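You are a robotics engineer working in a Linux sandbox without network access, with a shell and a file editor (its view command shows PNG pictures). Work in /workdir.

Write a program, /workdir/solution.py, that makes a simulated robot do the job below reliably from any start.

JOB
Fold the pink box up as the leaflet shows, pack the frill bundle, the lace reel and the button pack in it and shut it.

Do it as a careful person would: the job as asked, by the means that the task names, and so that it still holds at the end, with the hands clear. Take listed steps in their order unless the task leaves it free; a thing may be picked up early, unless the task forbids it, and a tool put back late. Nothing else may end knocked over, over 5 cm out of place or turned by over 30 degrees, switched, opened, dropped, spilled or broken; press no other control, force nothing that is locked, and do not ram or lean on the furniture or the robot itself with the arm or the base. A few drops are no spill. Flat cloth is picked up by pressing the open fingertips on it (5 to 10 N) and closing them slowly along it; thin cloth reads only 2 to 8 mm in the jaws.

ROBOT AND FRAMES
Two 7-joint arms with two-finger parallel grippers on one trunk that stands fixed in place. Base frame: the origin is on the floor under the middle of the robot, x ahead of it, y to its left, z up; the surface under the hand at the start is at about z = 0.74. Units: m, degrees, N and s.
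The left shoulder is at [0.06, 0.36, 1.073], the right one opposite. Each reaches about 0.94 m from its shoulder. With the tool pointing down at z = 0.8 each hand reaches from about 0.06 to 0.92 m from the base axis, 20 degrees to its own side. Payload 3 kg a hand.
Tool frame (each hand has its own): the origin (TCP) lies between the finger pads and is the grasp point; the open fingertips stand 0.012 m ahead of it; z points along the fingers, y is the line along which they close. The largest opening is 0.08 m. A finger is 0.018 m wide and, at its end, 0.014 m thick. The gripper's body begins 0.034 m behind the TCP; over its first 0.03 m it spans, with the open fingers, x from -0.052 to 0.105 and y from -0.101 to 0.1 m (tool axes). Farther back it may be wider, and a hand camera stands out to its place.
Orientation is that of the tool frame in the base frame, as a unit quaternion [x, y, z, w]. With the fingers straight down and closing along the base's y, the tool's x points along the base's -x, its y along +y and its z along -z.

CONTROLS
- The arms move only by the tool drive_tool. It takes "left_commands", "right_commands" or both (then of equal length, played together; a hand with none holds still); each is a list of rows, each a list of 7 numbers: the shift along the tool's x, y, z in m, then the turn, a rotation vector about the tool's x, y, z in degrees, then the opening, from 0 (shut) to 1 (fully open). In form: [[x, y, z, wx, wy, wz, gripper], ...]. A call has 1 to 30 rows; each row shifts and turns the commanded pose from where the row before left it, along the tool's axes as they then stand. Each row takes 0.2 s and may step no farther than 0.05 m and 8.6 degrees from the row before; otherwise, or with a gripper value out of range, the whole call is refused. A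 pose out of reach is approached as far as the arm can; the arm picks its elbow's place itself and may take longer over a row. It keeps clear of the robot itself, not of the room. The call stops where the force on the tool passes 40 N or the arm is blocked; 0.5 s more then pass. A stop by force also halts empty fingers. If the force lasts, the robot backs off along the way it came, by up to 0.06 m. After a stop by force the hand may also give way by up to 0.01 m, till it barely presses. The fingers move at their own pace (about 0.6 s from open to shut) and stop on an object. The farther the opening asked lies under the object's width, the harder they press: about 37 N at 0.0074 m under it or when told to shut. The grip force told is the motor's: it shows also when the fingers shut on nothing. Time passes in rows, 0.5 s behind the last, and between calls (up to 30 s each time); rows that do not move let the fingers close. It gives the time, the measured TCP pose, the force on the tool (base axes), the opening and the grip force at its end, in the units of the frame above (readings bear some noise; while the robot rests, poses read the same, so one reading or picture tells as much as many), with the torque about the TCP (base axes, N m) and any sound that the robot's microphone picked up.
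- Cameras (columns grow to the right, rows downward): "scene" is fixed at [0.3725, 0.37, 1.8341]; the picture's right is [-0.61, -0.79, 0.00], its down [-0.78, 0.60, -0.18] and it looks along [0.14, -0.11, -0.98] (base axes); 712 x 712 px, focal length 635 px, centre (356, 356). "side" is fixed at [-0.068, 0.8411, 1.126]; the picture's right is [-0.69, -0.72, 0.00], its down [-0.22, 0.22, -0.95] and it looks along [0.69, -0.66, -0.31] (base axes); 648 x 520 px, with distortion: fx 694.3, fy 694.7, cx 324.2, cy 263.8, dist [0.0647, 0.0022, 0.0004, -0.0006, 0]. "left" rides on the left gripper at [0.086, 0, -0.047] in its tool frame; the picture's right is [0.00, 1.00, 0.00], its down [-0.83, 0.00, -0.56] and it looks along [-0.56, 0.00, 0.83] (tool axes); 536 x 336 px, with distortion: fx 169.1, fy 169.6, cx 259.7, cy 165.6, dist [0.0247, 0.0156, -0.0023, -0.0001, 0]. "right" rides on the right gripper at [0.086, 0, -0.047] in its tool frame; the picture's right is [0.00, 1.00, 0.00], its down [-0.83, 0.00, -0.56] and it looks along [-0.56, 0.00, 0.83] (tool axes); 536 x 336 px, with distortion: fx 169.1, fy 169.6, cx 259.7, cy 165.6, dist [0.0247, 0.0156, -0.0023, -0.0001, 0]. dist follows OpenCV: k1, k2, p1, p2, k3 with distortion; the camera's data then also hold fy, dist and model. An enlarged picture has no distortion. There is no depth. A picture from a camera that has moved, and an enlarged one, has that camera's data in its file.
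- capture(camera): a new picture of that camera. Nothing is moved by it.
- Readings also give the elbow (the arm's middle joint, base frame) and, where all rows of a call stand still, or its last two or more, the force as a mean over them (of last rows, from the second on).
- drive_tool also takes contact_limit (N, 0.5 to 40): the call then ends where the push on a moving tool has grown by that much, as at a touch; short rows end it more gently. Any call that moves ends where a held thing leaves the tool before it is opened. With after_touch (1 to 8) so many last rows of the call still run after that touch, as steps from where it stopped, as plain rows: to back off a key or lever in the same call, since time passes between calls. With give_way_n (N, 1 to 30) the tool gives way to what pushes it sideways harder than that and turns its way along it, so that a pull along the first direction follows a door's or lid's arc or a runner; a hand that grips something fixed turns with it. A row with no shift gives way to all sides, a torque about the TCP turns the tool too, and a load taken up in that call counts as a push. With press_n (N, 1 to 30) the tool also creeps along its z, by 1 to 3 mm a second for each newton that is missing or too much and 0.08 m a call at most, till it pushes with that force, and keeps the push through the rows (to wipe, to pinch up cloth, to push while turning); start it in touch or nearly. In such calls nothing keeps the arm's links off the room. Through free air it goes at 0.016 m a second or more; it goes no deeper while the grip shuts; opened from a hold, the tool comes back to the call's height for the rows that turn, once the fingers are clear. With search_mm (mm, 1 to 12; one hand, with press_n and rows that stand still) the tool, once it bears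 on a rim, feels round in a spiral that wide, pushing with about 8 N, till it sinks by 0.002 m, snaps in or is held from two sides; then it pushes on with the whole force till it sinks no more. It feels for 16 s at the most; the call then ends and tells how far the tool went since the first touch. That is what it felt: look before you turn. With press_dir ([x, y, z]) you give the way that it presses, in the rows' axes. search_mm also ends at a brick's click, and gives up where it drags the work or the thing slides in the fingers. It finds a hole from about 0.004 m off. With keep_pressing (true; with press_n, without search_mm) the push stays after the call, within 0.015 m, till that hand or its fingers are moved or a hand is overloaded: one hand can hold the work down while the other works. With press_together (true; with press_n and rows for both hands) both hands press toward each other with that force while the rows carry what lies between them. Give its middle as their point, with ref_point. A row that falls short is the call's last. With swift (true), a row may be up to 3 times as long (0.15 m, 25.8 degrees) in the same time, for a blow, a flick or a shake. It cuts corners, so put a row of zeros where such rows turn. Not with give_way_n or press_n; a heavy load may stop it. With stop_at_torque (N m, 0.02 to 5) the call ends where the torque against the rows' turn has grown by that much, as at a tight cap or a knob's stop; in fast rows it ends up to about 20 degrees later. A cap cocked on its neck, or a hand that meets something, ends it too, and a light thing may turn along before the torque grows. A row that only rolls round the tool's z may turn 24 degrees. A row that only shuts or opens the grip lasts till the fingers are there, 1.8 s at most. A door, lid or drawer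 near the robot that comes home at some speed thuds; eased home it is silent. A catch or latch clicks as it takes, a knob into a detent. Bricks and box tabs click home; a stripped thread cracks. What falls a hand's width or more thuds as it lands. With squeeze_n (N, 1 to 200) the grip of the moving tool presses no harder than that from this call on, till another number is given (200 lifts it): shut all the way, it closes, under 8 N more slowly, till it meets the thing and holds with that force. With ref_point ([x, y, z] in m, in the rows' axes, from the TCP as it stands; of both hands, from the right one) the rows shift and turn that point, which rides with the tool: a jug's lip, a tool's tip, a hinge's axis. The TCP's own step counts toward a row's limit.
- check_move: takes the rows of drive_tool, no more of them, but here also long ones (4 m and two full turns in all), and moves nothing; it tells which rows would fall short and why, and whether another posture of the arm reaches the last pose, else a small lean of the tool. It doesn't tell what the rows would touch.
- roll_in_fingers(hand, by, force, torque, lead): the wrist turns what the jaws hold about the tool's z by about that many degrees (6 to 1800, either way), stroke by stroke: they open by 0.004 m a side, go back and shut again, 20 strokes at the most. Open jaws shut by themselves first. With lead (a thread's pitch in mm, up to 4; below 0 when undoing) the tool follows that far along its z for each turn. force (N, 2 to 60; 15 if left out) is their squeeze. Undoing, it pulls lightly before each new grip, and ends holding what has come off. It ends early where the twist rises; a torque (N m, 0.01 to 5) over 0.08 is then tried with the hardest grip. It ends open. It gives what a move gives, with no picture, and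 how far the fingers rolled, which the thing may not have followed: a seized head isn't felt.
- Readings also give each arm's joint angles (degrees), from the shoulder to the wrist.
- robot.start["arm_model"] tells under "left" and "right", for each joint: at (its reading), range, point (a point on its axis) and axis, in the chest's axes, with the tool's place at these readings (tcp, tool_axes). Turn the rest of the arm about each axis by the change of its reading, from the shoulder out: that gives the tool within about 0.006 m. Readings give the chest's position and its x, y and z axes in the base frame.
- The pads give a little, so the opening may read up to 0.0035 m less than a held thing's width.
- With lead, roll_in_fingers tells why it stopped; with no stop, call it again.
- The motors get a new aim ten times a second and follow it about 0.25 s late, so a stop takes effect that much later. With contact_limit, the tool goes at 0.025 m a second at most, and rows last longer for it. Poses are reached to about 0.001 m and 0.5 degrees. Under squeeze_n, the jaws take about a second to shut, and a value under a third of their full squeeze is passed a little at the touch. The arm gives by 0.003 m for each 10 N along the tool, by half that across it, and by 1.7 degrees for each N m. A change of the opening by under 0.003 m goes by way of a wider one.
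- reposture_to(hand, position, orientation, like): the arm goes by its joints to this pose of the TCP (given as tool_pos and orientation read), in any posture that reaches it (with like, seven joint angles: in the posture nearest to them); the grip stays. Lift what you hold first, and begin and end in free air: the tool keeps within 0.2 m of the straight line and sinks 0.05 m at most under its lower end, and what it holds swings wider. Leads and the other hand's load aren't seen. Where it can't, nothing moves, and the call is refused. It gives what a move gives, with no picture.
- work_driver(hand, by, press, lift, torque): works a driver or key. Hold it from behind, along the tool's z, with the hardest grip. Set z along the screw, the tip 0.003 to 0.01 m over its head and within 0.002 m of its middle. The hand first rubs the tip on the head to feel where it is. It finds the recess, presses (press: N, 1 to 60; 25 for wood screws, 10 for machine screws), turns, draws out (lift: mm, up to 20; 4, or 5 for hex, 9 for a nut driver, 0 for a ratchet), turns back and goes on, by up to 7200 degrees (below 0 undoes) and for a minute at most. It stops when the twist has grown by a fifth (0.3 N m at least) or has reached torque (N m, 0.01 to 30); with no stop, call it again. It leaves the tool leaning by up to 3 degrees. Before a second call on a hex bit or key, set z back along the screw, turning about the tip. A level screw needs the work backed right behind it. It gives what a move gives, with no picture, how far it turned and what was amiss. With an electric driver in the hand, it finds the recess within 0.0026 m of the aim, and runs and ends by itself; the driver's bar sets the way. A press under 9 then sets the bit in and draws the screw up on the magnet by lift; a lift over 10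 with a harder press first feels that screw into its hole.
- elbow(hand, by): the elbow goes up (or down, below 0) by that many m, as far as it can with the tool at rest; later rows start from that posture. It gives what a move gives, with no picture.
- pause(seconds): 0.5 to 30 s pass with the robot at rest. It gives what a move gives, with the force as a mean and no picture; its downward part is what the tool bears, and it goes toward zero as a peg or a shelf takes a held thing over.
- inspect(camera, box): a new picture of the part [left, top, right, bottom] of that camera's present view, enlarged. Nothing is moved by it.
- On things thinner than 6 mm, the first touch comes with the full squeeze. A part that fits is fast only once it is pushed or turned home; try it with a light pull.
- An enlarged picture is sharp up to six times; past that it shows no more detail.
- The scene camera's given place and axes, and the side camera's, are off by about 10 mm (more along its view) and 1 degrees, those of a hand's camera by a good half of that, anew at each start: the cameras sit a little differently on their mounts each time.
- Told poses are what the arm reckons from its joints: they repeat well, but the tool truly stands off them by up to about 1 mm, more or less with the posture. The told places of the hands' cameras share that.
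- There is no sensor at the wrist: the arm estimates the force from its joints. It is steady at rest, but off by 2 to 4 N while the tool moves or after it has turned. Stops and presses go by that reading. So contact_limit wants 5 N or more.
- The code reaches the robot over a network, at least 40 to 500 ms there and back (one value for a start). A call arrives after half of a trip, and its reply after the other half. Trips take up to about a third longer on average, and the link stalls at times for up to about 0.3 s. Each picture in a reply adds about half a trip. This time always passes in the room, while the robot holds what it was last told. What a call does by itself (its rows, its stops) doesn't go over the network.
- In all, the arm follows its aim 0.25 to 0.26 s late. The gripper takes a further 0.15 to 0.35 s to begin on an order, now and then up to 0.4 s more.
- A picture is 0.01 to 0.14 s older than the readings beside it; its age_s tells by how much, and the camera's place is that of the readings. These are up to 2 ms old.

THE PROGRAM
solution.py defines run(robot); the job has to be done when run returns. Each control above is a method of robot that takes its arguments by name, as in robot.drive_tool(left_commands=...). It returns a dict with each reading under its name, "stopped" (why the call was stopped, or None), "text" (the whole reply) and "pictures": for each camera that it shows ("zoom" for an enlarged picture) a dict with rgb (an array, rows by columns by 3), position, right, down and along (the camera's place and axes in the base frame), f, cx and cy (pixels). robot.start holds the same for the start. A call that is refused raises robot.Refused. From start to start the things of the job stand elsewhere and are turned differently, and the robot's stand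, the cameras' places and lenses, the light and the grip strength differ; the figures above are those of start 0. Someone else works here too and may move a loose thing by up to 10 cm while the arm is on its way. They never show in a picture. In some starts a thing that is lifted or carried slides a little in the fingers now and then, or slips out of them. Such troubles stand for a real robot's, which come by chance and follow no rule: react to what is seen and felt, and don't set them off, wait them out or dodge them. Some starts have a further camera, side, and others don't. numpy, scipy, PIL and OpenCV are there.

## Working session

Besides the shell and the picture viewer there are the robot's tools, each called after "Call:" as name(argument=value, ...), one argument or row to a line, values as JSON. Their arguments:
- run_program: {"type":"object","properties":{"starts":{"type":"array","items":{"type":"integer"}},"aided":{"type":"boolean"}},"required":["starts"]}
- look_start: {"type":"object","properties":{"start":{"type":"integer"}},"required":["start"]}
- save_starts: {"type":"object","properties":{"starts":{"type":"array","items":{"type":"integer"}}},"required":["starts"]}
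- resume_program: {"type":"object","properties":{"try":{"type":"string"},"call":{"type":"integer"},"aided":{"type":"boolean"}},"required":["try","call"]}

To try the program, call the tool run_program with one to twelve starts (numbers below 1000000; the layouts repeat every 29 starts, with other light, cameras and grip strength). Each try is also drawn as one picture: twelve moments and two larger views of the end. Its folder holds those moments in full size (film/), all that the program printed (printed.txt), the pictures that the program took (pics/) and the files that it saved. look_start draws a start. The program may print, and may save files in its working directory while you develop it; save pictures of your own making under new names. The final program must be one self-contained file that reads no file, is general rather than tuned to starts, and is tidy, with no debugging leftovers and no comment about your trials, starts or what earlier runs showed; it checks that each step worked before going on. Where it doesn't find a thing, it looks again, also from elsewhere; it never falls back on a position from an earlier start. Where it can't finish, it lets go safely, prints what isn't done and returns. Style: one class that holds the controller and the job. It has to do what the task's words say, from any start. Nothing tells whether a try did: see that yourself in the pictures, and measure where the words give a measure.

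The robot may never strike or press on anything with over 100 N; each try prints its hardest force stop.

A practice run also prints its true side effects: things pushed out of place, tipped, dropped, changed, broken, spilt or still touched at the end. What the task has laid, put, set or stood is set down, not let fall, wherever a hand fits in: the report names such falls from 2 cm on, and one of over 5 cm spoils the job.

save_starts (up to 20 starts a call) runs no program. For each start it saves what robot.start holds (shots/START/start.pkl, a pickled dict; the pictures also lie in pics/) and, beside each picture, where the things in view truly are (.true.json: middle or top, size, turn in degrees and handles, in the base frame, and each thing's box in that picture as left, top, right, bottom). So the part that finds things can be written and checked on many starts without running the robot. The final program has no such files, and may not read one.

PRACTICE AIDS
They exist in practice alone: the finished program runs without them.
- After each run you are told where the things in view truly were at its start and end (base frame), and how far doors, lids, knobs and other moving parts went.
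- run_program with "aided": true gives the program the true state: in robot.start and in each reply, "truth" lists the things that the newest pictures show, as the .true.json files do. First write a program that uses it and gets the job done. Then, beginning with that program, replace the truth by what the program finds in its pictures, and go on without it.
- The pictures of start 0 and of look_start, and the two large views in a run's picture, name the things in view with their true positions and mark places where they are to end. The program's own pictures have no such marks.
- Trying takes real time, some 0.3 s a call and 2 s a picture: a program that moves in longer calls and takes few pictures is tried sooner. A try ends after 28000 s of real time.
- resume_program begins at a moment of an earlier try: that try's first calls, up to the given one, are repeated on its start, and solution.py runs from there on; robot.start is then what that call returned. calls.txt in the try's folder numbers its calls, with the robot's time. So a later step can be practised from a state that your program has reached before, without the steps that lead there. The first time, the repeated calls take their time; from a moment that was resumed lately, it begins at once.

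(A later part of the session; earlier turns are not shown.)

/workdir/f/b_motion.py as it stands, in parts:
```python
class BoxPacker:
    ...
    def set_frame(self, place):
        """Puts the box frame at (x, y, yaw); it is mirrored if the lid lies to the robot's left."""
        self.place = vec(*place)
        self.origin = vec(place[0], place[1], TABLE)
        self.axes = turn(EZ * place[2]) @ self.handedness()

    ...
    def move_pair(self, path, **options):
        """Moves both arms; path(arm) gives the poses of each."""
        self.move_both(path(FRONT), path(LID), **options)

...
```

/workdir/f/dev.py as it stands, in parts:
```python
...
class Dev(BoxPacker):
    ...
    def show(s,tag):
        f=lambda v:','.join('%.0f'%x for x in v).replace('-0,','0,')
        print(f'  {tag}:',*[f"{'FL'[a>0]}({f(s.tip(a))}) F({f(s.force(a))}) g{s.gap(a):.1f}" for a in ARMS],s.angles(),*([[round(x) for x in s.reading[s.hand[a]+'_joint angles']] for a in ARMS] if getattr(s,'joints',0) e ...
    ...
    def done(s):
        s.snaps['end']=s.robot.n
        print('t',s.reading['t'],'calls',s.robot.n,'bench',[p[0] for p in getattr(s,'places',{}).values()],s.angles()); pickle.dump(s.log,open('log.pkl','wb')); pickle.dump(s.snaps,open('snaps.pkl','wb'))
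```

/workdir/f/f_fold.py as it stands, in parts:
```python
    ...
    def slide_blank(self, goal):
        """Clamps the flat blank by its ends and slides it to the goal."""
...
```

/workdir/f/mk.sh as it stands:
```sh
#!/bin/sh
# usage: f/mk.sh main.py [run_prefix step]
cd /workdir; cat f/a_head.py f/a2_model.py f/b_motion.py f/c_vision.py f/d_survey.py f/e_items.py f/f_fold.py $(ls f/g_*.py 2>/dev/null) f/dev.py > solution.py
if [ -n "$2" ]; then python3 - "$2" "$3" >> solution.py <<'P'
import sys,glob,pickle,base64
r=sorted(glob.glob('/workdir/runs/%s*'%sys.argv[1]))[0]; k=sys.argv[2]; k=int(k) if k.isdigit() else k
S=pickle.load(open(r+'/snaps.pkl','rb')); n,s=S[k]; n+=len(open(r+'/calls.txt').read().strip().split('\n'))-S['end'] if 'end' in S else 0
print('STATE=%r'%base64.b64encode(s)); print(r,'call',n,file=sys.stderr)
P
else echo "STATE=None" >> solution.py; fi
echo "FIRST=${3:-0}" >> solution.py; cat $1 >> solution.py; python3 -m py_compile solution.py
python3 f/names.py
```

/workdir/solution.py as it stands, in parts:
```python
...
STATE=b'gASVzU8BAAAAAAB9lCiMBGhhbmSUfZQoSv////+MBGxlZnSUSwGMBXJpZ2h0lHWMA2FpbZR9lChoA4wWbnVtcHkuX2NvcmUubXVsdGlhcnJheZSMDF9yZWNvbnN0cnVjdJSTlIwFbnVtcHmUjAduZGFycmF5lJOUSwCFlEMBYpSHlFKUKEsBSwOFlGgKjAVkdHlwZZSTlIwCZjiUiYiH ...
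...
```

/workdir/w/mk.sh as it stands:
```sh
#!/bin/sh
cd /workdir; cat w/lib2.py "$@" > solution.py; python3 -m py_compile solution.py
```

```bash
cd /workdir/f; cat g_lid.py g_z.py; cat dev.py m1.py m2.py air.py
```

```text
    # ---------------------------------------------------------------- back wall, flap and wings

    def fold_back_and_flap(self):
        """Tips the box to pinch the lid's flap, raises the back wall by it, and then bends the flap over."""
        def at(back, lid, angle, gap=None, away=14):
            y, z = on_lid(back, lid, 153) + away * heading(angle)
            return self.pose((30, y, z), -vec(0, *heading(angle)), gap=gap)

        def tipped(pose, part=1):
            return self.pitched(pose, 10 * part, (0, -83, 0))

        self.grip_side(FRONT, FAR, -45, 25)
        hold, parts = self.on_side(FRONT, FAR, 90, 36, -45, 25), np.linspace(0, 1, 6)[1:]
        self.move(FRONT, tipped(hold), swing=3)
        self.move(LID, tipped(at(18, 0, 45, 72, 90)), tipped(at(-4.5, 0, 35, 72, 60)))
        self.move(LID, tipped(at(-4.5, 0, 35)), step=15)
        self.grip(LID, 1, 6)
        self.move_both([tipped(hold, 1 - part) for part in parts],
                       [tipped(at(25 * part - 4.5, 5 * part, 35 + 20 * part), 1 - part) for part in parts])
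        self.move(LID, *(at(back, min(back / 4, 10), 42 + 0.7 * back) for back in np.linspace(25, 88, 14)))
        self.wait(3)
        self.move(LID, *(at(back, back / 10, 100) for back in np.linspace(80, 0, 13)))
        self.move(LID, at(0, 0, 104), at(0, 0, 108))
        self.wait(6)
        self.move(LID, *(at(back, 0, angle) for back, angle in zip(np.linspace(0, 12, 6), np.linspace(100, 76, 6))))
        self.move(LID, self.shifted(LID, gap=30), still=3)
        self.move(LID, at(12, 0, 76, away=110))
        self.let_go(FRONT)
        self.expect({'back wall': 11, 'lid': 3, 'flap': 60})
        self.look('back wall', 'lid', 'flap')
        if self.angle('flap') < 35:
            raise RuntimeError('the flap did not stay folded')

    def raise_back_wall(self):
        """Stands the back wall up again by pushing on the bent flap."""
        first, flap = self.angle('back wall'), self.angle('flap')

        def at(back, lid, clear=0, rise=0):
            lean, slope = np.interp(back + lid, (40, 105), (25, 10)), back + lid + flap
            corner = on_lid(back, lid, 153) + 20 * heading(slope) + HALF_CARD * underside(slope) + (clear, rise)
            return self.behind(corner, lean, 0, FINGER, 20)

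        self.grip_side(FRONT, FAR, -45, 25)
        self.move(LID, at(first, self.angle('lid'), 70, 70), at(first, self.angle('lid'), 30), step=30)
        self.move(LID, at(first, self.angle('lid'), 3), step=8)
        self.move(LID, *(at(back, min(back / 2, 12)) for back in np.linspace(first + 3, 88, 20)))
        self.wait(6)
        self.move(LID, at(80, 10), at(70, 5), at(60, 0), at(52, 0, 5), at(45, 0, 20), at(40, 0, 60))
        self.move(LID, *self.aloft(LID))
        self.let_go(FRONT)
        self.expect({'back wall': 40, 'lid': 0})
        self.look('back wall', 'lid', 'flap')
        if self.angle('back wall') < 28:
            raise RuntimeError('the back wall did not stay up')

    def behind(self, corner, lean, gap, offset, x=-10):
        """Fingers that lean back over the lid, their middle that far behind a corner given as (Y, Z)."""
        return self.pose((x, *corner + offset * heading(-lean)), vec(0, -sin(lean), -cos(lean)), gap=gap)

    # ---------------------------------------------------------------- packing

    def in_box(self, x, y, angle):
        """The base frame's x, y and yaw of a place in the box."""
        along = self.axes @ vec(*heading(angle), 0)
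        return vec(*(self.origin + self.axes @ vec(x, y, 0))[:2], np.degrees(np.arctan2(along[1], along[0])))

    def is_packed(self, name):
        """True if the item was last seen in the box, clear of where the wings and the flap come down."""
        room = [self.in_box(x, y, 0)[:2] for x, y in mirrored([(97, -68), (97, 82)])]
        return not (self.item_cells(name) & ~self.footprint(room, np.zeros(3))).any()

    def pack(self, name):
        """Carries an item low to the box's side, finds the box once more, and sets the item down in it."""
        try:
            arm = self.pick(name)
        except RuntimeError:
            if self.held or not self.is_packed(name):
                raise
            self.withdraw()
            self.look()
            return
        goal, source = self.in_box(*PACKED[name]), self.items[name][:2]
        camera, distance = self.easy_heading(arm, goal[2]), np.linalg.norm(source - goal[:2])
        self.move(-arm, *self.lookout(-arm))
        if distance > 240:
            self.move(arm, self.hover(goal[:2] + (source - goal[:2]) * 240 / distance, camera, 42), step=25, swing=6)
        if not self.find_box([self.take(self.hand[-arm])], ()):
            raise RuntimeError('the box is not where it was')
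        goal = self.in_box(*PACKED[name])
        camera += wrap(goal[2] - camera, 180)
        self.move(arm, *self.lifted(arm, 80), self.hover(goal, camera, 80), step=25, swing=6)
        self.set_down(arm, name, goal, camera, 2 * HALF_CARD)
        found = self.find_item(name, [self.take(self.hand[arm])], self.spots_around(goal, 35, 7))
        self.look()
        if found is None:
            raise RuntimeError(f'the {name} is not seen in the box')
        self.items[name] = found
        if not self.is_packed(name):
            raise RuntimeError(f'the {name} lies in the way of the lid')

    # ---------------------------------------------------------------- shutting

    def before(self, y, z):
        """Open fingers that lean back over the front wall, their upper corners at (Y, Z)."""
        return self.pose((0, *vec(y, z) - HALF_PAD * heading(35)), vec(0, sin(35), -cos(35)), -EY, 70)

    def lower_lid(self):
        """Brings the lid down over the box, with the jaws astride the corner of lid and flap."""
        def astride(back, lid, out=0, away=0):
            gap = np.interp(back + lid, (94, 110), (78, 50))
            return self.behind(on_lid(back, lid, 125 + away, HALF_CARD + out), min(58, 150 - back - lid), gap, -gap / 2)

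        back, lid = self.angle('back wall'), self.angle('lid')
        if back + lid < 110:
            self.move(FRONT, self.before(-100, 140), self.before(-66, 75), step=30)
            self.move(FRONT, self.before(-66, 60), step=2)
        self.move(LID, astride(back, lid, 10, 60))
        self.move(LID, astride(back, lid, 10), step=15)
        backs = np.linspace(back, 90, 13)
        self.move(LID, *map(astride, backs, np.maximum(lid, np.interp(backs, (50, 70, 86, 90), (0, 7, 15, 22)))), step=15)
        self.move(FRONT, self.shifted(FRONT, (0, 0, 12)), self.before(-230, 130), step=35)
        self.move(LID, *(astride(90, angle) for angle in np.linspace(max(lid, 26), 68, 11)), step=12)

    def tuck_flap(self):
        """One hand walks back on the lid and steers it by its rear corner; the other guides the flap in behind the front wall."""
        def lid(along, slope=22):
            return on_lid(90, 90 - slope, along, HALF_CARD)

        def astride(slope):
            rear = vec(83.3, 42)
            spans = [lid(along, slope) - rear for along in np.arange(40, 80, 0.2)]
            span = min(spans, key=lambda each: abs(np.linalg.norm(each) - 68))
            return self.behind(rear + (8, 0), np.degrees(np.arctan2(span[1], -span[0])), 68, -34)

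        self.move(LID, self.behind(lid(125), 22, 50, -25), self.behind(lid(111), 40, 50, -39), step=10, swing=6)
        self.move(LID, self.behind(lid(60), 40, 50, -39), step=10)
        self.move(LID, self.behind(lid(60), 22, 50, -39), self.behind(lid(138), 18, 50, 39), step=10, swing=4)
        self.move(LID, self.behind(lid(74), 18, 68, 48), astride(21), step=10, swing=4)
        self.move(FRONT, self.before(-133, 102), step=20)
        self.move(FRONT, *map(self.before, (-103, -91, -81, -69), (102, 95, 86, 80)), step=5)
        self.show('tuck')
        self.move_both(list(map(self.before, (-69, -70, -70, -71, -72), (76, 72, 69, 69, 69))),
                       list(map(astride, (19, 17, 15, 13, 11))))
        self.move(FRONT, self.before(-88, 72), self.before(-113, 110), step=15)
        self.move(LID, *map(astride, (8, 5, 2, 0)))

    def shut(self):
        if self.angle('back wall') + self.angle('lid') < 160:
            self.lower_lid()
            self.tuck_flap()
        self.move(FRONT, self.before(-48, 100), self.before(-48, 85), step=15)
        self.move(FRONT, self.before(-48, 65), step=3)
        self.wait(8)
        self.move(LID, self.shifted(LID, (0, 5, 3)), self.shifted(LID, (0, 20, 60)), step=10)
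        self.move(FRONT, self.before(-48, 80), self.before(-103, 150), step=15)
        self.wait(5)
        self.expect({'back wall': 88, 'lid': 92, 'flap': 88})
        self.look('back wall', 'lid')
        self.note('shut', self.box[6:9])
        if self.angle('back wall') + self.angle('lid') < 174:
            raise RuntimeError('the lid did not stay shut')

    # ---------------------------------------------------------------- the job

    def prepare(self):
        self.map_table(self.survey())
        self.plan_places()

    def steps(self):
        """The job's parts in the leaflet's order: what each achieves, where the box lies for it, and the call."""
        return [('finding the box and the items', None, self.prepare), ('making room', None, self.clear_way),
                *(('the side walls', 'walls', self.fold_up, 'side', side) for side in SIDES),
                *(('the ears', 'walls', self.fold_ear, side, end) for side in SIDES for end in (LID, FRONT)),
                ('the front wall', 'walls', self.roll_front), ('the flap', 'lid', self.fold_back_and_flap),
                *(('the wings', 'lid', self.fold_up, 'wing', side) for side in SIDES),
                ('the back wall', 'lid', self.raise_back_wall),
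                *((f'packing the {name}', 'packing', self.pack, name) for name in ITEMS),
                ('shutting the lid', 'walls', self.shut)]

    def attempt(self, place, step, *arguments):
        """Runs a step with the box at its place, and again from a fresh look if it fails."""
        for tries_left in (3, 2, 1, 0):
            try:
                if place:
                    self.bring_to(place)
                return step(*arguments)
            except (RuntimeError, self.robot.Refused) as trouble:
                if not tries_left:
                    raise
                print(f'Trying again, as {trouble}.')
                self.recover()
                if self.places:
                    self.look(*CREASES)

    def recover(self):
        """Sets down what is held and frees both hands."""
        self.aim = {hand: self.measured(hand) for hand in HANDS}
        if self.held:
            try:
                self.put_back()
            except RuntimeError as trouble:
                print(f'Nothing was put back, as {trouble}.')
            self.held = None
        self.withdraw()

    def run(self):
        steps = self.steps()
        for index, (_, *call) in enumerate(steps):
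            try:
                self.attempt(*call)
            except (RuntimeError, ValueError, self.robot.Refused) as trouble:
                self.recover()
                left = ', '.join(dict.fromkeys(step[0] for step in steps[index:]))
                print(f'Stopped, as {trouble}. Not done: {left}.')
                return
        print('The box is folded, packed and shut.')

import pickle, base64, traceback
import sys
np.set_printoptions(precision=1, suppress=True, linewidth=200)
SHORT={'front wall':'fw','wall top':'wt','inner wall':'iw','back wall':'bw','lid':'lid','flap':'fl'}
def short(n): return SHORT.get(n) or n[0][0]+'FN'[n[1]>0]+('fb'[n[2]>0] if len(n)>2 else '')
class Proxy:
    def __init__(s,r): s.r=r; s.start=r.start; s.n=0; s.T={}; s.fresh=set(); s.Refused=r.Refused; s.upd(r.start)
    def upd(s,o):
        t=o.get('truth'); s.fresh=set()
        for x in (t['things'] if isinstance(t,dict) else t or []): s.T[x['name']]=x; s.fresh.add(x['name'])
    def __getattr__(s,k):
        f=getattr(s.r,k)
        def g(**kw):
            s.n+=1; o=f(**kw); s.upd(o); s.last=o; return o
        return g
class Dev(BoxPacker):
    once=(); verbose=False; guided=False; tag=''
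    def __init__(s,robot,state=None):
        p=Proxy(robot)
        if 'left_tool_pos' not in p.start: p.start=p.pause(seconds=0.5)
        super().__init__(p); s.log=[]; s.snaps={}; s.notes=[]
        if state: s.__dict__.update(pickle.loads(base64.b64decode(state)))
    def snap(s,k):
        s.snaps[k]=(s.robot.n,pickle.dumps({a:v for a,v in s.__dict__.items() if a not in('robot','reading','log','snaps','notes','verbose','guided','tag','shown','cams','joints')}))
    def take(s,camera):
        v=super().take(camera); p=dict(s.robot.last['pictures'][camera]); p.pop('rgb')
        s.log.append(dict(tag=s.tag,cam=camera,pic=p,truth=s.robot.last.get('truth'),box=s.box.copy(),items=dict(s.items),hand=dict(s.hand),white=dict(s.white),mounts={k:m.copy() for k,m in s.mounts.items()},
            reading={k:x for k,x in s.reading.items() if k not in('pictures','truth','arm_model')}))
        return v
    def tname(s,n):
        if isinstance(n,str): return 'pink box '+{'flap':'lid flap'}.get(n,n)
        lr='right' if n[1]*s.side_of(FRONT)>0 else 'left'
        return 'pink box '+lr+{'side':' side','wing':' lid wing'}.get(n[0],' '+('back' if n[-1]>0 else 'front')+' ear')
    def true(s):
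        T=s.robot.T
        if 'pink box' not in T: return None
        b=T['pink box']; a=b['yaw']
        for m,n in (('pink box back wall','pink box front wall'),('pink box right side','pink box left side')):
            if m in s.robot.fresh and n in s.robot.fresh:
                v=np.array(T[m]['pivot'])-T[n]['pivot']; a=np.degrees(np.arctan2(v[1],v[0]))-(0 if 'side' in m else 90); break
        return vec(b['centre'][0]*1000,b['centre'][1]*1000,s.box[2]+wrap(a-s.box[2]),*[T.get(s.tname(n),{}).get('now',np.nan) for n in CREASES])
    def angles(s):
        t=s.true()
        if t is None: return ''
        d=s.axes.T@(vec(*t[:2],TABLE)-s.origin)
        old=getattr(s,'shown',np.zeros(len(CREASES))); new=np.where(np.abs(t[3:]-old)>2,t[3:],old); s.shown=new
        return ' '.join(f'{short(n)}={a:.0f}' for n,a,b in zip(CREASES,new,old) if a!=b)+f" |{d[0]:.0f},{d[1]:.0f} y{wrap(t[2]-s.place[2]):.0f} t{s.robot.T['pink box']['tilt']:.0f}"
    def find_box(s,views,loose):
        s.log[-1]['loose']=list(loose); ok=super().find_box(views,loose); t=s.true()
        if t is None: print(f'  look {s.share:.2f}',s.box[:3],' '.join(f'{short(n)}={s.angle(n):.0f}' for n in loose)); return ok
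        e=s.box-t; bad=np.abs(e[:2]).max()>3 or abs(e[2])>1.2 or not ok
        off=' '.join(f'{short(n)}={a:.0f}/{b:.0f}' for n,a,b in zip(CREASES,s.box[3:],t[3:]) if n in loose and len(loose)<5 or abs(a-b)>(20 if n[0]=='ear' else 8))
        if s.verbose or bad or s.share<0.9 or any(abs(x)>8 for n,x in zip(CREASES,e[3:]) if n in loose): print(f"  look {s.share:.2f} e{e[:3]} {off}",'BAD'*int(bad))
        if s.guided and (bad or np.nanmax(np.abs(e[3:]))>10): s.box=np.where(np.isnan(t),s.box,t); s.set_frame(t[:3]); return True
        return ok
    def find_item(s,name,views,spots):
        f=super().find_item(name,views,spots); T=s.robot.T.get(name); s.log[-1].setdefault('sought',[]).append(name)
        if f is None: print(f'  {name[:5]} none {s.score:.2f}')
        elif T:
            e=np.r_[f[:2]-np.multiply(T['centre'][:2],1000),wrap(f[2]-T['yaw'],180)*(name!='lace reel')]
            if s.verbose or np.abs(e[:2]).max()>4 or abs(e[2])>7: print(f"  {name[:5]} z{views[0]['position'][2]-TABLE:.0f} {s.score:.2f} e{e}")
        return f
    def raise_elbows(s):
        n=s.robot.n; e=[s.reading[h+'_elbow'] for h in HANDS]; super().raise_elbows()
        if s.robot.n>n and s.verbose: print('  elbow',np.multiply(e,1000).ravel(),np.multiply([s.reading[h+'_elbow'] for h in HANDS],1000).ravel(),s.strayed('left'),s.strayed('right'))
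    def strayed(s,h):
        r=super().strayed(h)
        if r: print('  strayed',s.robot.n,h,s.measured(h)[0]-s.aim[h][0],turn_between(s.measured(h)[1],s.aim[h][1]))
        return r
    def note(s,*a): print(' ',*[str(x).replace('np.float64','') for x in a])
    def show(s,tag):
        f=lambda v:','.join('%.0f'%x for x in v).replace('-0,','0,')
        print(f'  {tag}:',*[f"{'FL'[a>0]}({f(s.tip(a))}) F({f(s.force(a))}) g{s.gap(a):.1f}" for a in ARMS],s.angles(),*([[round(x) for x in s.reading[s.hand[a]+'_joint angles']] for a in ARMS] if getattr(s,'joints',0) else ()))
    def move_both(s,front,lid,**kw):
        try: super().move_both(front,lid,**kw)
        except RuntimeError: s.show(f'STOP {s.robot.n}'); print('   ',[l[:150] for l in s.reading['text'].split('\n') if 'short' in l][:1]); raise
        ex=[l[:90] for l in s.reading['text'].split('\n') if 'heard' in l and 'click' not in l]
        if ex: print('  ',s.robot.n,ex)
        if s.verbose: s.show(s.robot.n)
    def zoom(s,cam='side',p=(0,0,40),half=200):
        s.cams=getattr(s,'cams',{})
        if cam not in s.cams:
            c=dict(s.robot.capture(camera=cam)['pictures'][cam]); c['size']=c.pop('rgb').shape[:2]; s.cams[cam]=c; s.log.append(None)
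        c=s.cams[cam]; q=(s.origin+s.axes@vec(*p))/1000-c['position']; z=q@c['along']
        u=q@c['right']/z*c['f']+c['cx']; v=q@c['down']/z*c['f']+c['cy']; d=half/1000/z*c['f']; H,W=c['size']; e=d*H/W
        s.robot.inspect(camera=cam,box=[int(max(0,u-d)),int(max(0,v-e)),int(min(W,u+d)),int(min(H,v+e))]); s.log.append(None)
    def play(s,first=0,last=99,tries=True):
        s.__dict__.setdefault('held',None)
        try:
            for k,(_,pl,f,*a) in list(enumerate(s.steps()))[first:last]:
                s.snap(k); s.tag=f.__name__; print(k,end='; ')
                if tries and k not in s.once: s.attempt(pl,f,*a)
                else:
                    if pl: s.bring_to(pl)
                    f(*a)
            s.snap(k+1)
        except RuntimeError as e: print('FAILED',e)
        except Exception: traceback.print_exc()
        s.done()
    def done(s):
        s.snaps['end']=s.robot.n
        print('t',s.reading['t'],'calls',s.robot.n,'bench',[p[0] for p in getattr(s,'places',{}).values()],s.angles()); pickle.dump(s.log,open('log.pkl','wb')); pickle.dump(s.snaps,open('snaps.pkl','wb'))
def run(robot):
    d=Dev(robot,STATE); d.play(FIRST)
class D(Dev):
    def carry(s,*a): s.show('lifted'); super().carry(*a); s.show('carried')
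    def reach_edges(s,arms,at):
        h=super().reach_edges(arms,at); s.note('h',[round(h[a],1) for a in arms]); s.show('edge'); return h
    def move(s,arm,*path,**o):
        super().move(arm,*path,**o)
        if s.tag=='fold_up' and arm==LID and (o.get('step')==1.5 or o.get('still')==6): s.show('.'); 
def run(robot):
    d=D(robot,STATE); d.play(2,4,tries=False); print(d.edge,d.reading["left_elbow"],d.reading["right_elbow"])

class Air(BoxPacker):
    def take(s,c): return None
    def find_box(s,v,l): return True
    def show(s,t): pass
    def note(s,*a): pass
    def wait(s,t): pass
    def zoom(s,*a,**k): pass
    def grip(s,*a,**k): s.clicks=2
    def gap(s,a): return 9
    def set_frame(s,p): super().set_frame(p); s.origin[2]+=28
    def move_both(s,f,l,step=45,swing=8,still=0,**o):
        super().move_both(f,l,step=max(step,12),swing=swing); s.clicks=2
def feasible(b,flip,place,steps,angles={}):
    for i in range(3):
        try:
            b.hand={FRONT:'left',LID:'right'}; b.set_frame((480,0,180)); b.move_pair(lambda a:b.lifted(a,170)+[b.pose((0,a*300,220),gap=80)]); b.raise_elbows(); break
        except RuntimeError: pass
    if flip: b.hand={FRONT:'right',LID:'left'}
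    sd=b.side_of(FRONT); yaw=0 if flip else 180; bench=place[0]
    pl=vec(place[0],place[1]*sd,yaw+(place[2] if len(place)>2 else 0)*sd); b.set_frame(pl); b.box[:]=0; b.box[:3]=pl
    b.places={'walls':vec(bench,30*sd,yaw),'lid':vec(bench,max(200,bench-295)*sd,yaw),'packing':vec(bench,0,yaw+90*sd)}; b.expect(angles); st=('look',)
    try:
        b.look()
        for st in steps: getattr(b,st[0])(*st[1:])
    except RuntimeError as e:
        for l in b.reading['text'].split('\n'):
            m=re.search(r'row (\d+): ([^;]*); short by ([\d.]+)',l)
            if m:
                a=LID if l.startswith(b.hand[LID]) else FRONT
                return f"{st}:{'FL'[a>0]} {m[2][:22]} {float(m[3])*1000:.0f}@"+','.join('%.0f'%x for x in b.tip(a))
        return st[0]+str(e)[:50]
    return '.'
```

```bash
cd /workdir/f; cat c_vision.py d_survey.py e_items.py
```

```text
    # ---------------------------------------------------------------- pictures

    def take(self, camera):
        picture = self.robot.capture(camera=camera)['pictures'][camera]
        view = {'camera': camera, 'position': vec(*picture['position']) * 1000,
                'axes': vec(picture['right'], picture['down'], picture['along']),
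                'focal': vec(picture['f'], picture.get('fy', picture['f'])),
                'centre': vec(picture['cx'], picture['cy']) - 0.5, 'dist': picture.get('dist', [0] * 5)}
        rgb = cv2.GaussianBlur(picture['rgb'].astype(np.float32), (0, 0), 0.7) + 1
        if camera not in self.white:
            self.white[camera] = self.table_colour(view, rgb)
        view['rgb'] = rgb / self.white[camera]
        if camera in HANDS:
            view['rgb'][self.own_fingers(view, rgb.shape[:2])] = np.nan
        return view

    def table_colour(self, view, rgb):
        spots = self.project(view, MAP[::2, ::2]).reshape(-1, 2)
        colours = np.column_stack([self.sample(rgb[..., channel], spots) for channel in range(3)])
        colours = colours[np.isfinite(colours[:, 0])]
        grey = colours[np.ptp(colours, axis=1) < 0.2 * colours.max(axis=1)]
        return np.median(grey[grey[:, 1] >= np.median(grey[:, 1]) * 0.8], axis=0).astype(np.float32)

    def own_fingers(self, view, size):
        """The part of a hand camera's picture that the gripper itself fills."""
        position, axes = self.measured(view['camera'])
        half = self.reading[view['camera'] + '_finger_gap'] * 500
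        parts = [[(x * wide, side * (half + y), z) for x in (-1, 1) for wide, y, z in
                  ((12, -4, 15), (12, 18, 15), (14, 31, -20), (14, 31, -36), (14, -4, -36))] for side in (-1, 1)]
        parts.append([(x, y, -31) for x in (-30, 30) for y in (-75, 75)] + [(0, y, -60) for y in (-75, 75)])
        mask = np.zeros(size, np.uint8)
        for corners in parts:
            pixels = self.project(view, position + vec(*corners) @ axes.T)
            cv2.fillConvexPoly(mask, cv2.convexHull(pixels.astype(np.int32)), 1)
        return ndimage.binary_dilation(mask, iterations=7)

    def project(self, view, points, mount=None):
        """Pixels of base-frame points; mount is the camera's shift and turn from where it is said to be."""
        mount = self.mounts[view['camera']] if mount is None else mount
        local = ((points - view['position']) @ view['axes'].T - mount[:3]) @ turn(mount[3:])
        x, y = np.moveaxis(np.clip(local[..., :2] / np.maximum(local[..., 2:], 1), -2.5, 2.5), -1, 0)
        k1, k2, p1, p2, k3 = view['dist']
        r2 = x * x + y * y
        scale = 1 + r2 * (k1 + r2 * (k2 + r2 * k3)) + 2 * (p1 * y + p2 * x)
        return np.stack([x * scale + p2 * r2, y * scale + p1 * r2], axis=-1) * view['focal'] + view['centre']

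    @staticmethod
    def sample(image, pixels):
        return ndimage.map_coordinates(image, [pixels[..., 1], pixels[..., 0]], order=1, cval=np.nan)

    @staticmethod
    def likeness(view, thing):
        """From 0 to 1, how much each pixel has the thing's colour; NaN where the gripper hides the view."""
        if thing not in view:
            red, green, blue = np.moveaxis(view['rgb'], -1, 0)
            total = red + green + blue
            if thing == BOX:
                pink = (red - 2 * green + blue) / total / 0.14
                value = np.minimum(pink, 5 - 2 * pink)
            elif thing == 'lace reel':
                value = (np.minimum(red, green) - blue) / total / 0.11 - 0.2
            elif thing == 'button pack':
                value = (np.minimum(green, blue) - red) / total / 0.2
            else:
                bright = np.nan_to_num(total, nan=3)
                ground, dots = ndimage.grey_opening(bright, 5), ndimage.grey_closing(bright, 5)
                around = ndimage.uniform_filter(ndimage.grey_closing(ground, 111), 31)
                tint = np.maximum(red - blue, blue - red - 0.06 * total).clip(0) / total
                value = np.minimum((0.66 - (2 * ground - dots) / around) / 0.25, 1.2) - 14 * tint
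            view[thing] = np.clip(value, 0, 1)
        return view[thing]

    # ---------------------------------------------------------------- finding things

    def frames(self, thing, state):
        """Axes and origin of each plate of a thing whose state is x, y, yaw and its creases' angles."""
        axes = turn(EZ * state[2]) @ self.handedness()
        if thing != BOX:
            return axes[None], vec(state[0], state[1], TABLE)[None]
        placed = {'base': (axes, vec(state[0], state[1], TABLE + HALF_CARD))}
        for name, bend in zip(CREASES, turn(CREASE_AXES * state[3:, None])):
            parent, crease = PANELS[name][0], vec(*PANELS[name][1], 0)
            axes, origin = placed[parent]
            placed[name] = axes @ bend, origin + axes @ (crease - bend @ crease)
        return tuple(np.array(part) for part in zip(*placed.values()))

    def rims(self, thing, state, view):
        """Points along the edges of the thing's coloured faces: in their plates' axes, and the plate of each."""
        if thing != BOX:
            loops = [np.insert(spaced(rim, 4), 2, height, axis=1) for height, rim in ITEM_RIMS[thing].items()]
            plates = [0] * len(loops)
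        else:
            axes, origins = self.frames(thing, state)
            facing = np.sign(np.sum((view['position'] - origins) * axes[:, :, 2], axis=1))
            loops = [np.insert(rim, 2, face * depth, axis=1)
                     for rim, face in zip(PANEL_RIMS, facing) for depth in (0, HALF_CARD)]
            plates = np.arange(len(loops)) // 2
        tangents = np.vstack([np.roll(loop, -1, axis=0) - loop for loop in loops])
        return np.vstack(loops) + tangents / 2, tangents, np.repeat(plates, [len(loop) for loop in loops])

    def placed(self, thing, state, points, plates):
        axes, origins = self.frames(thing, state)
        return np.einsum('nij,nj->ni', axes[plates], points) + origins[plates]

    def silhouette(self, thing, state, view):
        """The thing's mask in a view, three times enlarged."""
        points, tangents, plates = self.rims(thing, state, view)
        pixels = self.project(view, self.placed(thing, state, points - tangents / 2, plates))
        mask = np.zeros(np.multiply(view['rgb'].shape[:2], 3), np.uint8)
        for plate in np.unique(plates):
            hull = cv2.convexHull(np.round((pixels[plates == plate] * 3 + 1) * 8).astype(np.int32))
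            cv2.fillConvexPoly(mask, hull, 1, shift=3)
        return mask

    def contour(self, thing, state, view, reach):
        """Points of the thing's outline in a view, their outward normals, and where the picture has that edge."""
        points, tangents, plates = self.rims(thing, state, view)
        pixels = self.project(view, self.placed(thing, state, points, plates))
        ahead = self.project(view, self.placed(thing, state, points + tangents / 2, plates)) - pixels
        length = np.linalg.norm(ahead, axis=1)
        normals = ahead[:, ::-1] * (1, -1) / (length[:, None] + 1e-9)
        across = pixels[:, None] + normals[:, None] * vec(-2.5, -0.8, 0.8, 2.5)[:, None]
        covered = ndimage.map_coordinates(self.silhouette(thing, state, view), (across * 3 + 1).T[::-1], order=0, cval=1).T
        outward = (covered == (1, 1, 0, 0)).all(axis=1) * 1 - (covered == (0, 0, 1, 1)).all(axis=1)
        normals *= outward[:, None]
        offsets = np.arange(-reach - 1.5, reach + 1.6, 0.5)
        profile = self.sample(self.likeness(view, thing), pixels[:, None] + normals[:, None] * offsets[:, None])
        keep = (outward != 0) & (length > 0.2) & np.isfinite(profile).all(axis=1)
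        drop, offsets = (profile[keep, :-6] - profile[keep, 6:]), offsets[3:-3]
        best = np.argmax(drop * (1 - 0.4 * (offsets / reach) ** 2), axis=1)
        weight = np.maximum(drop - 0.6 * drop[np.arange(len(drop)), best, None], 0)
        weight *= np.abs(offsets - offsets[best, None]) < 2.1
        shift = np.where(drop[np.arange(len(drop)), best] > 0.3, weight @ offsets / (weight.sum(axis=1) + 1e-9), np.nan)
        return points[keep], plates[keep], normals[keep], pixels[keep] + normals[keep] * shift[:, None], shift

    def fit(self, thing, state, spread, views, cameras=(), reaches=(9, 6, 4, 3, 3)):
        """Fits a state, known to about spread, to the thing's outline; the named cameras' mounts are fitted too.

        Returns the state and the share of the outline that the pictures bear out.
        """
        size = len(state)
        prior = np.concatenate([state, *(self.mounts[camera] for camera in cameras)])
        spread = np.concatenate([spread, *(MOUNT_SPREAD * (1 if camera in HANDS else 2) for camera in cameras)])
        values = prior.copy()

        def misfit(values, matches):
            mounts = dict(zip(cameras, values[size:].reshape(-1, 6)))
            axes, origins = self.frames(thing, values[:size])
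            parts = []
            for view, (points, plates, normals, seen) in zip(views, matches):
                world = np.einsum('nij,nj->ni', axes[plates], points) + origins[plates]
                parts.append(np.sum((self.project(view, world, mounts.get(view['camera'])) - seen) * normals, axis=1))
            return np.concatenate(parts)

        for reach in reaches:
            contours = [self.contour(thing, values[:size], view, reach) for view in views]
            matches = [[part[np.isfinite(found[-1])] for part in found[:-1]] for found in contours]
            for _ in range(2):
                errors = misfit(values, matches)
                slopes = np.column_stack([misfit(values + step, matches) - errors for step in np.diag(spread / 100)]) * 100
                weights = 1 / (1 + (errors / (reach / 3)) ** 2) ** 2 / (reach / 3) ** 2
                change = np.linalg.solve(slopes.T * weights @ slopes + np.eye(len(values)),
                                         (prior - values) / spread - slopes.T * weights @ errors)
                values = values + change * spread
            self.mounts.update(zip(cameras, values[size:].reshape(-1, 6)))
        return values[:size], self.borne_out(thing, values[:size], views)

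    def borne_out(self, thing, state, views):
        shifts = np.concatenate([self.contour(thing, state, view, 4)[-1] for view in views])
        return np.sum(np.abs(shifts) < 2) / max(len(shifts), 30)

    def search(self, thing, state, views, spots, yaws):
        """The spot and yaw at which the thing's colour is on it and not around it, and how well (up to 1)."""
        home = np.concatenate([(0, 0, 0), state[3:]])
        if thing == BOX:
            points, _, plates = self.rims(thing, state, views[0])
            rim = self.placed(thing, home, points, plates)
            middles = np.array([rim[plates == plate].mean(axis=0) for plate in np.unique(plates)])
            inside = (rim + 0.3 * (middles[plates] - rim))[::23]
            hull = rim[cv2.convexHull(rim[:, :2].astype(np.float32), returnPoints=False)[:, 0]]
            outside = np.insert(spaced(hull[:, :2] + 25 * np.sign(hull[:, :2]), 60), 2, TABLE, axis=1)
        else:
            rim = spaced(ITEM_RIMS[thing][ITEM_HEIGHT], 25)[::2 if thing == 'lace reel' else 1]
            inside = np.insert(rim * (1 - 8 / np.ptp(rim, axis=0)), 2, TABLE + ITEM_HEIGHT, axis=1)
            outside = np.insert(rim * (1 + 30 / np.ptp(rim, axis=0)), 2, TABLE + ITEM_HEIGHT / 2, axis=1)
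            if thing == 'lace reel':
                outside = np.vstack([outside[::3], inside * (0.4, 0.4, 1)])
        best = state, -np.inf
        for yaw in yaws:
            world = np.vstack([inside, outside]) @ turn(EZ * yaw).T + np.insert(spots, 2, 0, axis=1)[:, None]
            total, count = 0, 0.1
            for view in views:
                seen = self.sample(self.likeness(view, thing), self.project(view, world))
                on, around = seen[:, :len(inside)], seen[:, len(inside):]
                known = np.isfinite(on).mean(axis=1) * np.isfinite(around).mean(axis=1)
                known *= self.steepness(view, world[:, 0]) ** 3
                inner, square, outer = (np.nansum(part, axis=1) / (np.isfinite(part).sum(axis=1) + 1e-6)
                                        for part in (on, on ** 2, around))
                patchy = np.sqrt(np.abs(square - inner ** 2))
                total, count = total + known * (inner - outer - patchy / 2), count + known
            scores = total / count
            if scores.max() > best[1]:
                best = np.concatenate([spots[scores.argmax()], [yaw], state[3:]]), scores.max()
        return best

    @staticmethod
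    def steepness(view, points):
        return (view['position'][2] - points[..., 2]) / np.linalg.norm(view['position'] - points, axis=-1)

    @staticmethod
    def spots_around(place, reach, spacing):
        offsets = np.arange(-reach, reach + 1, spacing)
        return np.stack(np.meshgrid(place[0] + offsets, place[1] + offsets), axis=-1).reshape(-1, 2)

    def find_item(self, name, views, spots):
        """The item's x, y and yaw if it shows at one of the spots, else None."""
        yaws = [0] if name == 'lace reel' else range(0, 180, 20)
        state, _ = self.search(name, np.zeros(3), views, spots, yaws)
        yaws = [0] if name == 'lace reel' else state[2] + np.arange(-16, 17, 4)
        state, score = self.search(name, state, views, self.spots_around(state, 12, 2), yaws)
        self.score = score
        if score < 0.3:
            return None
        fits = [self.fit(name, state + (*along * heading(state[2]), 0), vec(3, 3, 4), views, reaches=(5, 4, 3))
                for along in (0, -7, 7)]
        return max(fits, key=lambda found: found[1])[0]

    def overlap(self, state, views):
        """The pink pixels within the box's silhouette, less the others."""
        return sum(np.nansum((2 * self.likeness(view, BOX) - 1) * self.silhouette(BOX, state, view)[1::3, 1::3])
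                   for view in views)

    def find_box(self, views, loose):
        """Fits the box to the views, trying out the loose creases' angles; True if the pictures bear it out."""
        spread = np.concatenate([(10, 10, 4), [10 if name in loose else 3 for name in CREASES]])
        fits = [self.fit(BOX, self.box, spread, views)]
        if fits[0][1] < 0.8:
            state, _ = self.search(BOX, self.box, views, self.spots_around(self.box, 126, 7),
                                   self.box[2] + np.arange(-30, 31, 3))
            fits.append(self.fit(BOX, state, spread, views, reaches=(12, 9, 6, 4, 3)))
        state = max(fits, key=lambda found: found[1])[0]
        for name in loose:
            index = 3 + CREASES.index(name)
            trials = [np.where(np.arange(len(state)) == index, angle, state) for angle in (state[index], *range(0, 111, 10))]
            gains = vec(*(self.overlap(trial, views) for trial in trials))
            gains[0] += 60
            state = trials[gains.argmax()]
        fits.append(self.fit(BOX, state, spread, views, reaches=(6, 4, 3)))
        state, share = max(fits, key=lambda found: found[1])
        self.share = share
        if share > 0.6:
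            self.box = state
            self.set_frame(state[:3])
        return share > 0.6

    def angle(self, crease):
        return self.box[3 + CREASES.index(crease)]

    def expect(self, angles):
        for crease, angle in angles.items():
            self.box[3 + CREASES.index(crease)] = angle

    def lookout(self, arm, near=0, rise=0):
        """The path to where a hand's camera has the box in view from the arm's own side."""
        if abs(self.axes[0, 1]) > 0.7:
            pose = self.pose((arm * 280, -20 - near, 190 + rise), camera=arm * EX, gap=80)
        elif arm == LID and self.angle('back wall') > 15:
            pose = self.pose((near, 330, 230 + rise), camera=EY, gap=80)
        else:
            pose = self.pose((near, 35 + arm * 225, 200 + rise), camera=arm * EY, gap=80)
        return self.lifted(arm, 130) + [pose]

    def look(self, *loose):
        """Lifts the hands and puts the box frame on the box as it now stands; loose creases may have any angle."""
        for near, rise in ((0, 0), (-50, 60), (50, 110)):
            self.move_pair(lambda arm: self.lookout(arm, near, rise), still=3)
            self.raise_elbows()
            views = [self.take(hand) for hand in HANDS]
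            if self.find_box(views, loose):
                return views
            loose = CREASES
        raise RuntimeError('the box was not made out')

    # ---------------------------------------------------------------- the table

    def aloft(self, arm, x=420, y=450):
        """The path to a pose high over the arm's own side of the table."""
        return self.lifted(arm, 230) + [tool_pose(vec(x, y * self.side_of(arm), TABLE + 290), -EZ - EX / 4, -EX, 80)]

    def overview(self, *place):
        self.move_pair(lambda arm: self.aloft(arm, *place), still=3)
        return [self.take(hand) for hand in HANDS]

    def side_of(self, arm):
        return 1 if self.hand[arm] == 'left' else -1

    def locate_blank(self):
        """Finds the flat blank and which end its lid is at. Returns the views taken."""
        spots = MAP[20:-20:5, 60:-60:5, :2].reshape(-1, 2)
        views = self.overview() + [self.take('scene')]
        rough, _ = self.search(BOX, np.zeros_like(self.box), views, spots, range(0, 360, 12))
        middle = rough[:2] + 70 * heading(rough[2] + 90)
        for back, apart, height, outward in ((40, 190, 230, 0), (0, 170, 200, 90)):
            self.move_pair(lambda arm: [self.hover((np.clip(middle[0], 470, 600) - back, middle[1] + apart * self.side_of(arm)),
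                                                   180 - outward * self.side_of(arm), height)], still=3)
            views += [self.take(hand) for hand in HANDS]
        fits = []
        for yaw in (rough[2], rough[2] + 180):
            near = self.spots_around(middle - 70 * heading(yaw + 90), 42, 7)
            state, _ = self.search(BOX, rough, views[3:], near, yaw + np.arange(-12, 13, 3))
            fits.append(self.fit(BOX, state, FLAT_SPREAD, views[3:], reaches=(14, 10, 7, 5)))
        self.box, _ = self.fit(BOX, max(fits, key=lambda found: found[1])[0], FLAT_SPREAD, views[3:], HANDS)
        self.hand = dict(zip(ARMS, HANDS if cos(self.box[2]) < 0 else HANDS[::-1]))
        self.set_frame(self.box[:3])
        return views

    def survey(self):
        """Finds the flat blank, and from several views of it how the cameras truly sit. Returns the high views."""
        for mount in self.mounts.values():
            mount[:] = 0
        views = self.locate_blank()
        close = views[3:]
        if self.borne_out(BOX, self.box, close) < 0.6:
            raise RuntimeError('the flat box was not found')
        for reach, height, outward in ((210, 70, 90), (200, 110, -55)):
            self.move_pair(lambda arm: [self.hover(self.origin + self.axes @ vec(0, 70 + arm * reach, 0),
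                                                   180 - outward * self.side_of(arm), height)], still=3)
            close += [self.take(hand) for hand in HANDS]
        self.box, _ = self.fit(BOX, self.box, FLAT_SPREAD, close, HANDS, (9, 6, 4, 3, 3, 3))
        if min(self.borne_out(BOX, self.box, [view]) for view in close) < 0.5:
            raise RuntimeError('the views of the flat box disagree')
        self.fit(BOX, self.box, FLAT_SPREAD / 1e4, views[2:3], ['scene'], (25, 18, 12, 9, 6, 4, 3))
        self.set_frame(self.box[:3])
        return views

    def footprint(self, outline, place, margin=0):
        """The cells of the table's map that an outline at (x, y, yaw) covers."""
        corners = vec(*outline) @ turn(EZ * place[2])[:2, :2].T + place[:2]
        cells = np.zeros(MAP.shape[:2], np.uint8)
        cv2.fillPoly(cells, [np.round((corners - MAP[0, 0, :2])[:, ::-1] / CELL).astype(np.int32)], 1)
        return self.clearance(cells > 0) <= margin

    @staticmethod
    def clearance(blocked):
        return np.minimum(cv2.distanceTransform((~blocked).astype(np.uint8), cv2.DIST_L2, 5), 1000) * CELL

    def item_cells(self, name, margin=0):
        return self.footprint(RING if name == 'lace reel' else oblong(*ITEMS[name]), self.items[name], margin)

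    def seek(self, name, views=()):
        """Finds an item anywhere on the table: in the views if it shows there, else from one place after another."""
        spots = MAP[::2, ::2][self.table[::2, ::2], :2]
        found = self.find_item(name, views, spots) if views else None
        for place in ((420, 450), (480, 170), (540, 400), (400, 200)):
            if found is None:
                found = self.find_item(name, self.overview(*place), spots)
        if found is None:
            raise RuntimeError(f'the {name} was not found')
        self.items[name] = found

    def seek_items(self, views):
        for name in ITEMS:
            self.seek(name, views)

    def from_above(self, view):
        pixels = self.project(view, MAP)
        return np.log([self.sample(view['rgb'][..., channel], pixels) for channel in range(3)])

    def map_table(self, views):
        """Finds the table by the tape along its edge, the items on it, and the cells where nothing else lies."""
        tape, bare = np.zeros((2, *MAP.shape[:2]), bool)
        for view in views:
            red, green, blue = colour = self.from_above(view)
            sharp = self.steepness(view, MAP) > 0.59
            even = np.hypot(*np.gradient(green)) < 0.035
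            tape |= sharp & (green - blue > 0.35) & (np.abs(red - green) < 0.2) & (green > -0.4)
            bare |= ndimage.binary_opening(sharp & even & (np.ptp(colour, axis=0) < 0.16) & (green > -0.6), np.ones((5, 5)))
        row = tape.sum(axis=1).argmax()
        if tape[row].sum() * CELL < 400:
            raise RuntimeError("the table's edge was not made out")
        ends = np.percentile(MAP[row, tape[row], 1], (1, 99))
        self.edge = MAP[row, 0, 0] - 20
        self.table = (MAP[..., 0] > self.edge + 20) & (MAP[..., 1] > ends[0] - 110) & (MAP[..., 1] < ends[1] + 110)
        self.seek_items([view for view in views if view['camera'] in HANDS])
        bare |= np.any([self.footprint(panel[3], self.box, 15) for panel in PANELS.values()], axis=0)
        bare |= np.any([self.item_cells(name, 12) for name in ITEMS], axis=0) | (MAP[..., 0] < self.edge + 45)
        parts, _ = ndimage.label(bare & self.table)
        self.bare = ndimage.binary_closing(parts == np.bincount(parts[parts > 0]).argmax(), iterations=2)

    # ---------------------------------------------------------------- carrying the items

    @staticmethod
    def hover(place, camera, height, gap=None):
        """Fingertips down over a place on the table, the hand camera toward the given heading."""
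        return tool_pose(vec(place[0], place[1], TABLE + height), -EZ, vec(*heading(camera), 0), gap)

    def arm_for(self, name):
        return FRONT if self.items[name][1] * self.side_of(FRONT) > 0 else LID

    def easy_heading(self, arm, camera):
        """Of a heading for the hand camera and its opposite, the one that suits the arm's wrist."""
        easy = 170 if self.hand[arm] == 'left' else 220
        return easy + wrap(camera - easy, 180)

    def others(self, name):
        return np.any([self.item_cells(other) for other in ITEMS if other != name], axis=0)

    def grasp_heading(self, name):
        """Where the hand camera is to point so that the jaws close across the item with room for the fingers."""
        place, (length, width) = self.items[name], ITEMS[name]
        if length != width:
            return self.easy_heading(self.arm_for(name), place[2])
        room = np.minimum(self.clearance(self.others(name)), self.clearance(~self.bare & self.table) + 5)
        fingers = oblong(2 * HALF_PAD, 110)
        return max((self.easy_heading(self.arm_for(name), camera) for camera in (180, 210, 150, 240, 120, 270)),
                   key=lambda camera: room[self.footprint(fingers, (*place[:2], camera))].min(initial=15))

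    def close_in(self, name):
        """Brings the open fingers just over an item, looking again on the way down, and follows it if it moves."""
        height = 130
        for _ in range(12):
            arm, place, camera = self.arm_for(name), self.items[name], self.grasp_heading(name)
            rise = self.lifted(arm, height)
            self.move(arm, *rise, self.hover(place, camera, height, 80), still=3, step=40)
            found = self.find_item(name, [self.take(self.hand[arm])], self.spots_around(place, height, 7))
            if found is None and height == 130:
                self.seek(name)
                continue
            steady = found is not None and np.linalg.norm(found[:2] - place[:2]) < (20 if height == 130 else 8)
            if found is not None:
                self.items[name] = found
            if steady and height < 130:
                return arm
            height = 62 if steady else 130
        raise RuntimeError(f'the {name} does not lie where it is seen')

    def pick(self, name):
        """Takes an item in the nearer hand and lifts it a little; returns the arm."""
        arm, width = self.close_in(name), ITEMS[name][1]
        place, camera = self.items[name], self.grasp_heading(name)
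        self.move(arm, self.shifted(arm, gap=min(80, width + 26)), self.hover(place, camera, 60))
        self.move(arm, self.hover(place, camera, GRASP_HEIGHT), contact_limit=8)
        if self.tip(arm)[2] > GRASP_HEIGHT + 5:
            raise RuntimeError(f'a finger came down on the {name}')
        self.grip(arm, width - 14, width + 5, squeeze_n=25)
        self.held = arm, name, place, camera
        self.move(arm, self.hover(place, camera, 42), step=15)
        self.check_hold(arm, name)
        return arm

    def check_hold(self, arm, name):
        if self.gap(arm) < ITEMS[name][1] - 16:
            raise RuntimeError(f'the {name} slipped from the fingers')

    def set_down(self, arm, name, place, camera, floor=0):
        """Lowers the held item till it rests on a floor that high, and lets go of it."""
        self.check_hold(arm, name)
        self.move(arm, self.hover(place, camera, floor + GRASP_HEIGHT - 1), contact_limit=8)
        if self.tip(arm)[2] > floor + GRASP_HEIGHT + 11:
            raise RuntimeError(f'the {name} met something as it was lowered')
        self.items[name], self.held = vec(place[0], place[1], camera), None
        self.move(arm, self.shifted(arm, gap=self.gap(arm) + 9), still=3, squeeze_n=200)
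        self.move(arm, self.hover(place, camera, 130), step=15, still=3)

    def put_back(self):
        """Sets an item that is still in the fingers down where it was taken from."""
        arm, name, place, camera = self.held
        self.check_hold(arm, name)
        height = max(self.tip(arm)[2], 42 if self.tip(arm)[2] < 50 else 80)
        self.move(arm, *self.lifted(arm, height), self.hover(place, camera, height), step=25, swing=6)
        self.set_down(arm, name, place, camera)

    def free_spot(self, name, zone):
        """The x, y and yaw, outside the zone and on the item's side, that is near and has the most room."""
        side, (length, width) = np.sign(self.items[name][1]), ITEMS[name]
        others = self.others(name)
        reach = np.linalg.norm(MAP[..., :2] - (SHOULDER[0], side * SHOULDER[1]), axis=2)
        best = np.inf, None
        for yaw, order in ((0, 1), (90, -1)):
            def lack(blocked, wanted, fingers=0):
                size = np.round(vec(length, width + 2 * fingers)[::order] / CELL).astype(int)
                return np.maximum(wanted - ndimage.minimum_filter(self.clearance(blocked), size), 0)

            cost = (np.linalg.norm(MAP[..., :2] - self.items[name][:2], axis=2) + 20 * lack(zone, 20) + 300 * lack(zone, 5)
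                    + 8 * lack(others, 50) + 1000 * lack(others, 5, 25) + 1000 * lack(~self.bare, 10, 25)
                    + 3 * lack(~self.bare, 60) + 4 * np.maximum(np.abs(reach - 500) - 130, 0)
                    + 1e5 * (MAP[..., 1] * side < 0))
            if cost.min() < best[0]:
                best = cost.min(), vec(*MAP.reshape(-1, 3)[cost.argmin(), :2], yaw)
        return best[1]

    def set_aside(self, name, zone):
        spot = self.free_spot(name, zone)
        arm = self.pick(name)
        camera = self.easy_heading(arm, spot[2])
        self.move(arm, self.hover(spot, camera, 42), step=25, swing=6)
        self.set_down(arm, name, spot, camera)
```

```bash
cd /workdir; ls runs | tail -12; d=$(ls -d runs/074*start2*); ls $d $d/film; cat $d/printed.txt; tail -15 $d/calls.txt | cut -c1-260
```

```text
066_start9
067_start9
068_start15
069_start15
070_start15
071_start9
072_start0
072_start2
072_start20
072_start9
073_start2
074_start2
runs/074_start2:
calls.txt
film
film.png
log.pkl
pics
printed.txt
snaps.pkl
solution.py

runs/074_start2/film:
00_50s.png
01_50s.png
02_55s.png
03_55s.png
04_55s.png
05_61s.png
06_61s.png
07_67s.png
08_67s.png
09_67s.png
10_71s.png
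11_71s.png
2;   h [(0.9), (1.0)]
  edge: F(0,-214,3) F(2,-6,1) g79.9 L(1,348,3) F(3,3,5) g79.9  |-1,-1 y-0 t0
  lifted: F(1,-205,6) F(1,-11,0) g79.9 L(0,340,6) F(2,9,4) g79.9  |-1,-1 y-0 t0
  STOP 11: F(-9,-224,5) F(4,-6,3) g79.9 L(-136,310,7) F(-1,0,4) g79.9  |-58,-37 y12 t0
    []
FAILED stopped in row 8 (left hand): the force on the tool passed its limit at 40 N (the readings are from after the stop); the commanded pose is now the measured one
t 70.8 calls 11 bench [np.float64(515.0), np.float64(515.0), np.float64(515.0)]  |-58,-37 y12 t0
395.0 [0.251, 0.2369, 1.3081] [0.3059, -0.262, 1.264]
28 46.2 s drive_tool
29 49.8 s drive_tool
30 50.0 s capture
31 50.4 s capture
32 54.6 s drive_tool
33 54.8 s capture
34 55.1 s capture
35 57.3 s drive_tool
36 58.8 s drive_tool
37 60.7 s drive_tool
38 62.6 s drive_tool
39 64.5 s drive_tool
40 67.4 s drive_tool
41 68.5 s drive_tool
42 70.8 s drive_tool
```

View /workdir/runs/074_start2/film/11_71s.png

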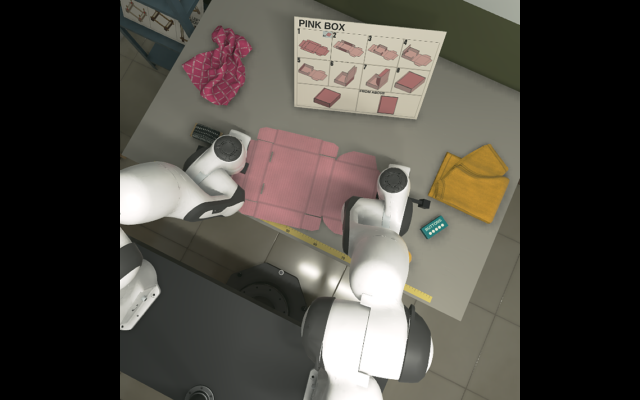

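```bash
cd /workdir/f; cat > m2.py <<'E'
class D(Dev):
    def carry(s,arms,goal):
        s.show('lifted'); print(s.place,goal)
        start=s.place.copy()
        origin,axes=s.origin,s.axes; held={a:s.aim[s.hand[a]] for a in arms}
        for part in np.linspace(0,1,17)[1:]:
            s.set_frame(start+part*(goal-start)); spin=s.axes@axes.T
            s.move_pair(lambda a:[(s.origin+spin@(held[a][0]-origin),spin@held[a][1],None)],step=10,swing=2)
            s.show('%.2f'%part); print('     ',[round(x) for x in s.reading['left_joint angles']],np.multiply(s.reading['left_elbow'],1000))
        s.box[:3]=goal
def run(robot):
    d=D(robot,STATE)
    try: d.slide_blank(d.places['walls']+(0, 0, 360 * round((d.place[2] - d.places['walls'][2]) / 360)))
    except RuntimeError as e: print(e)
    d.done()
E
./mk.sh f/m2.py 072_start2 2
```

```text
/workdir/runs/072_start2 call 31
```

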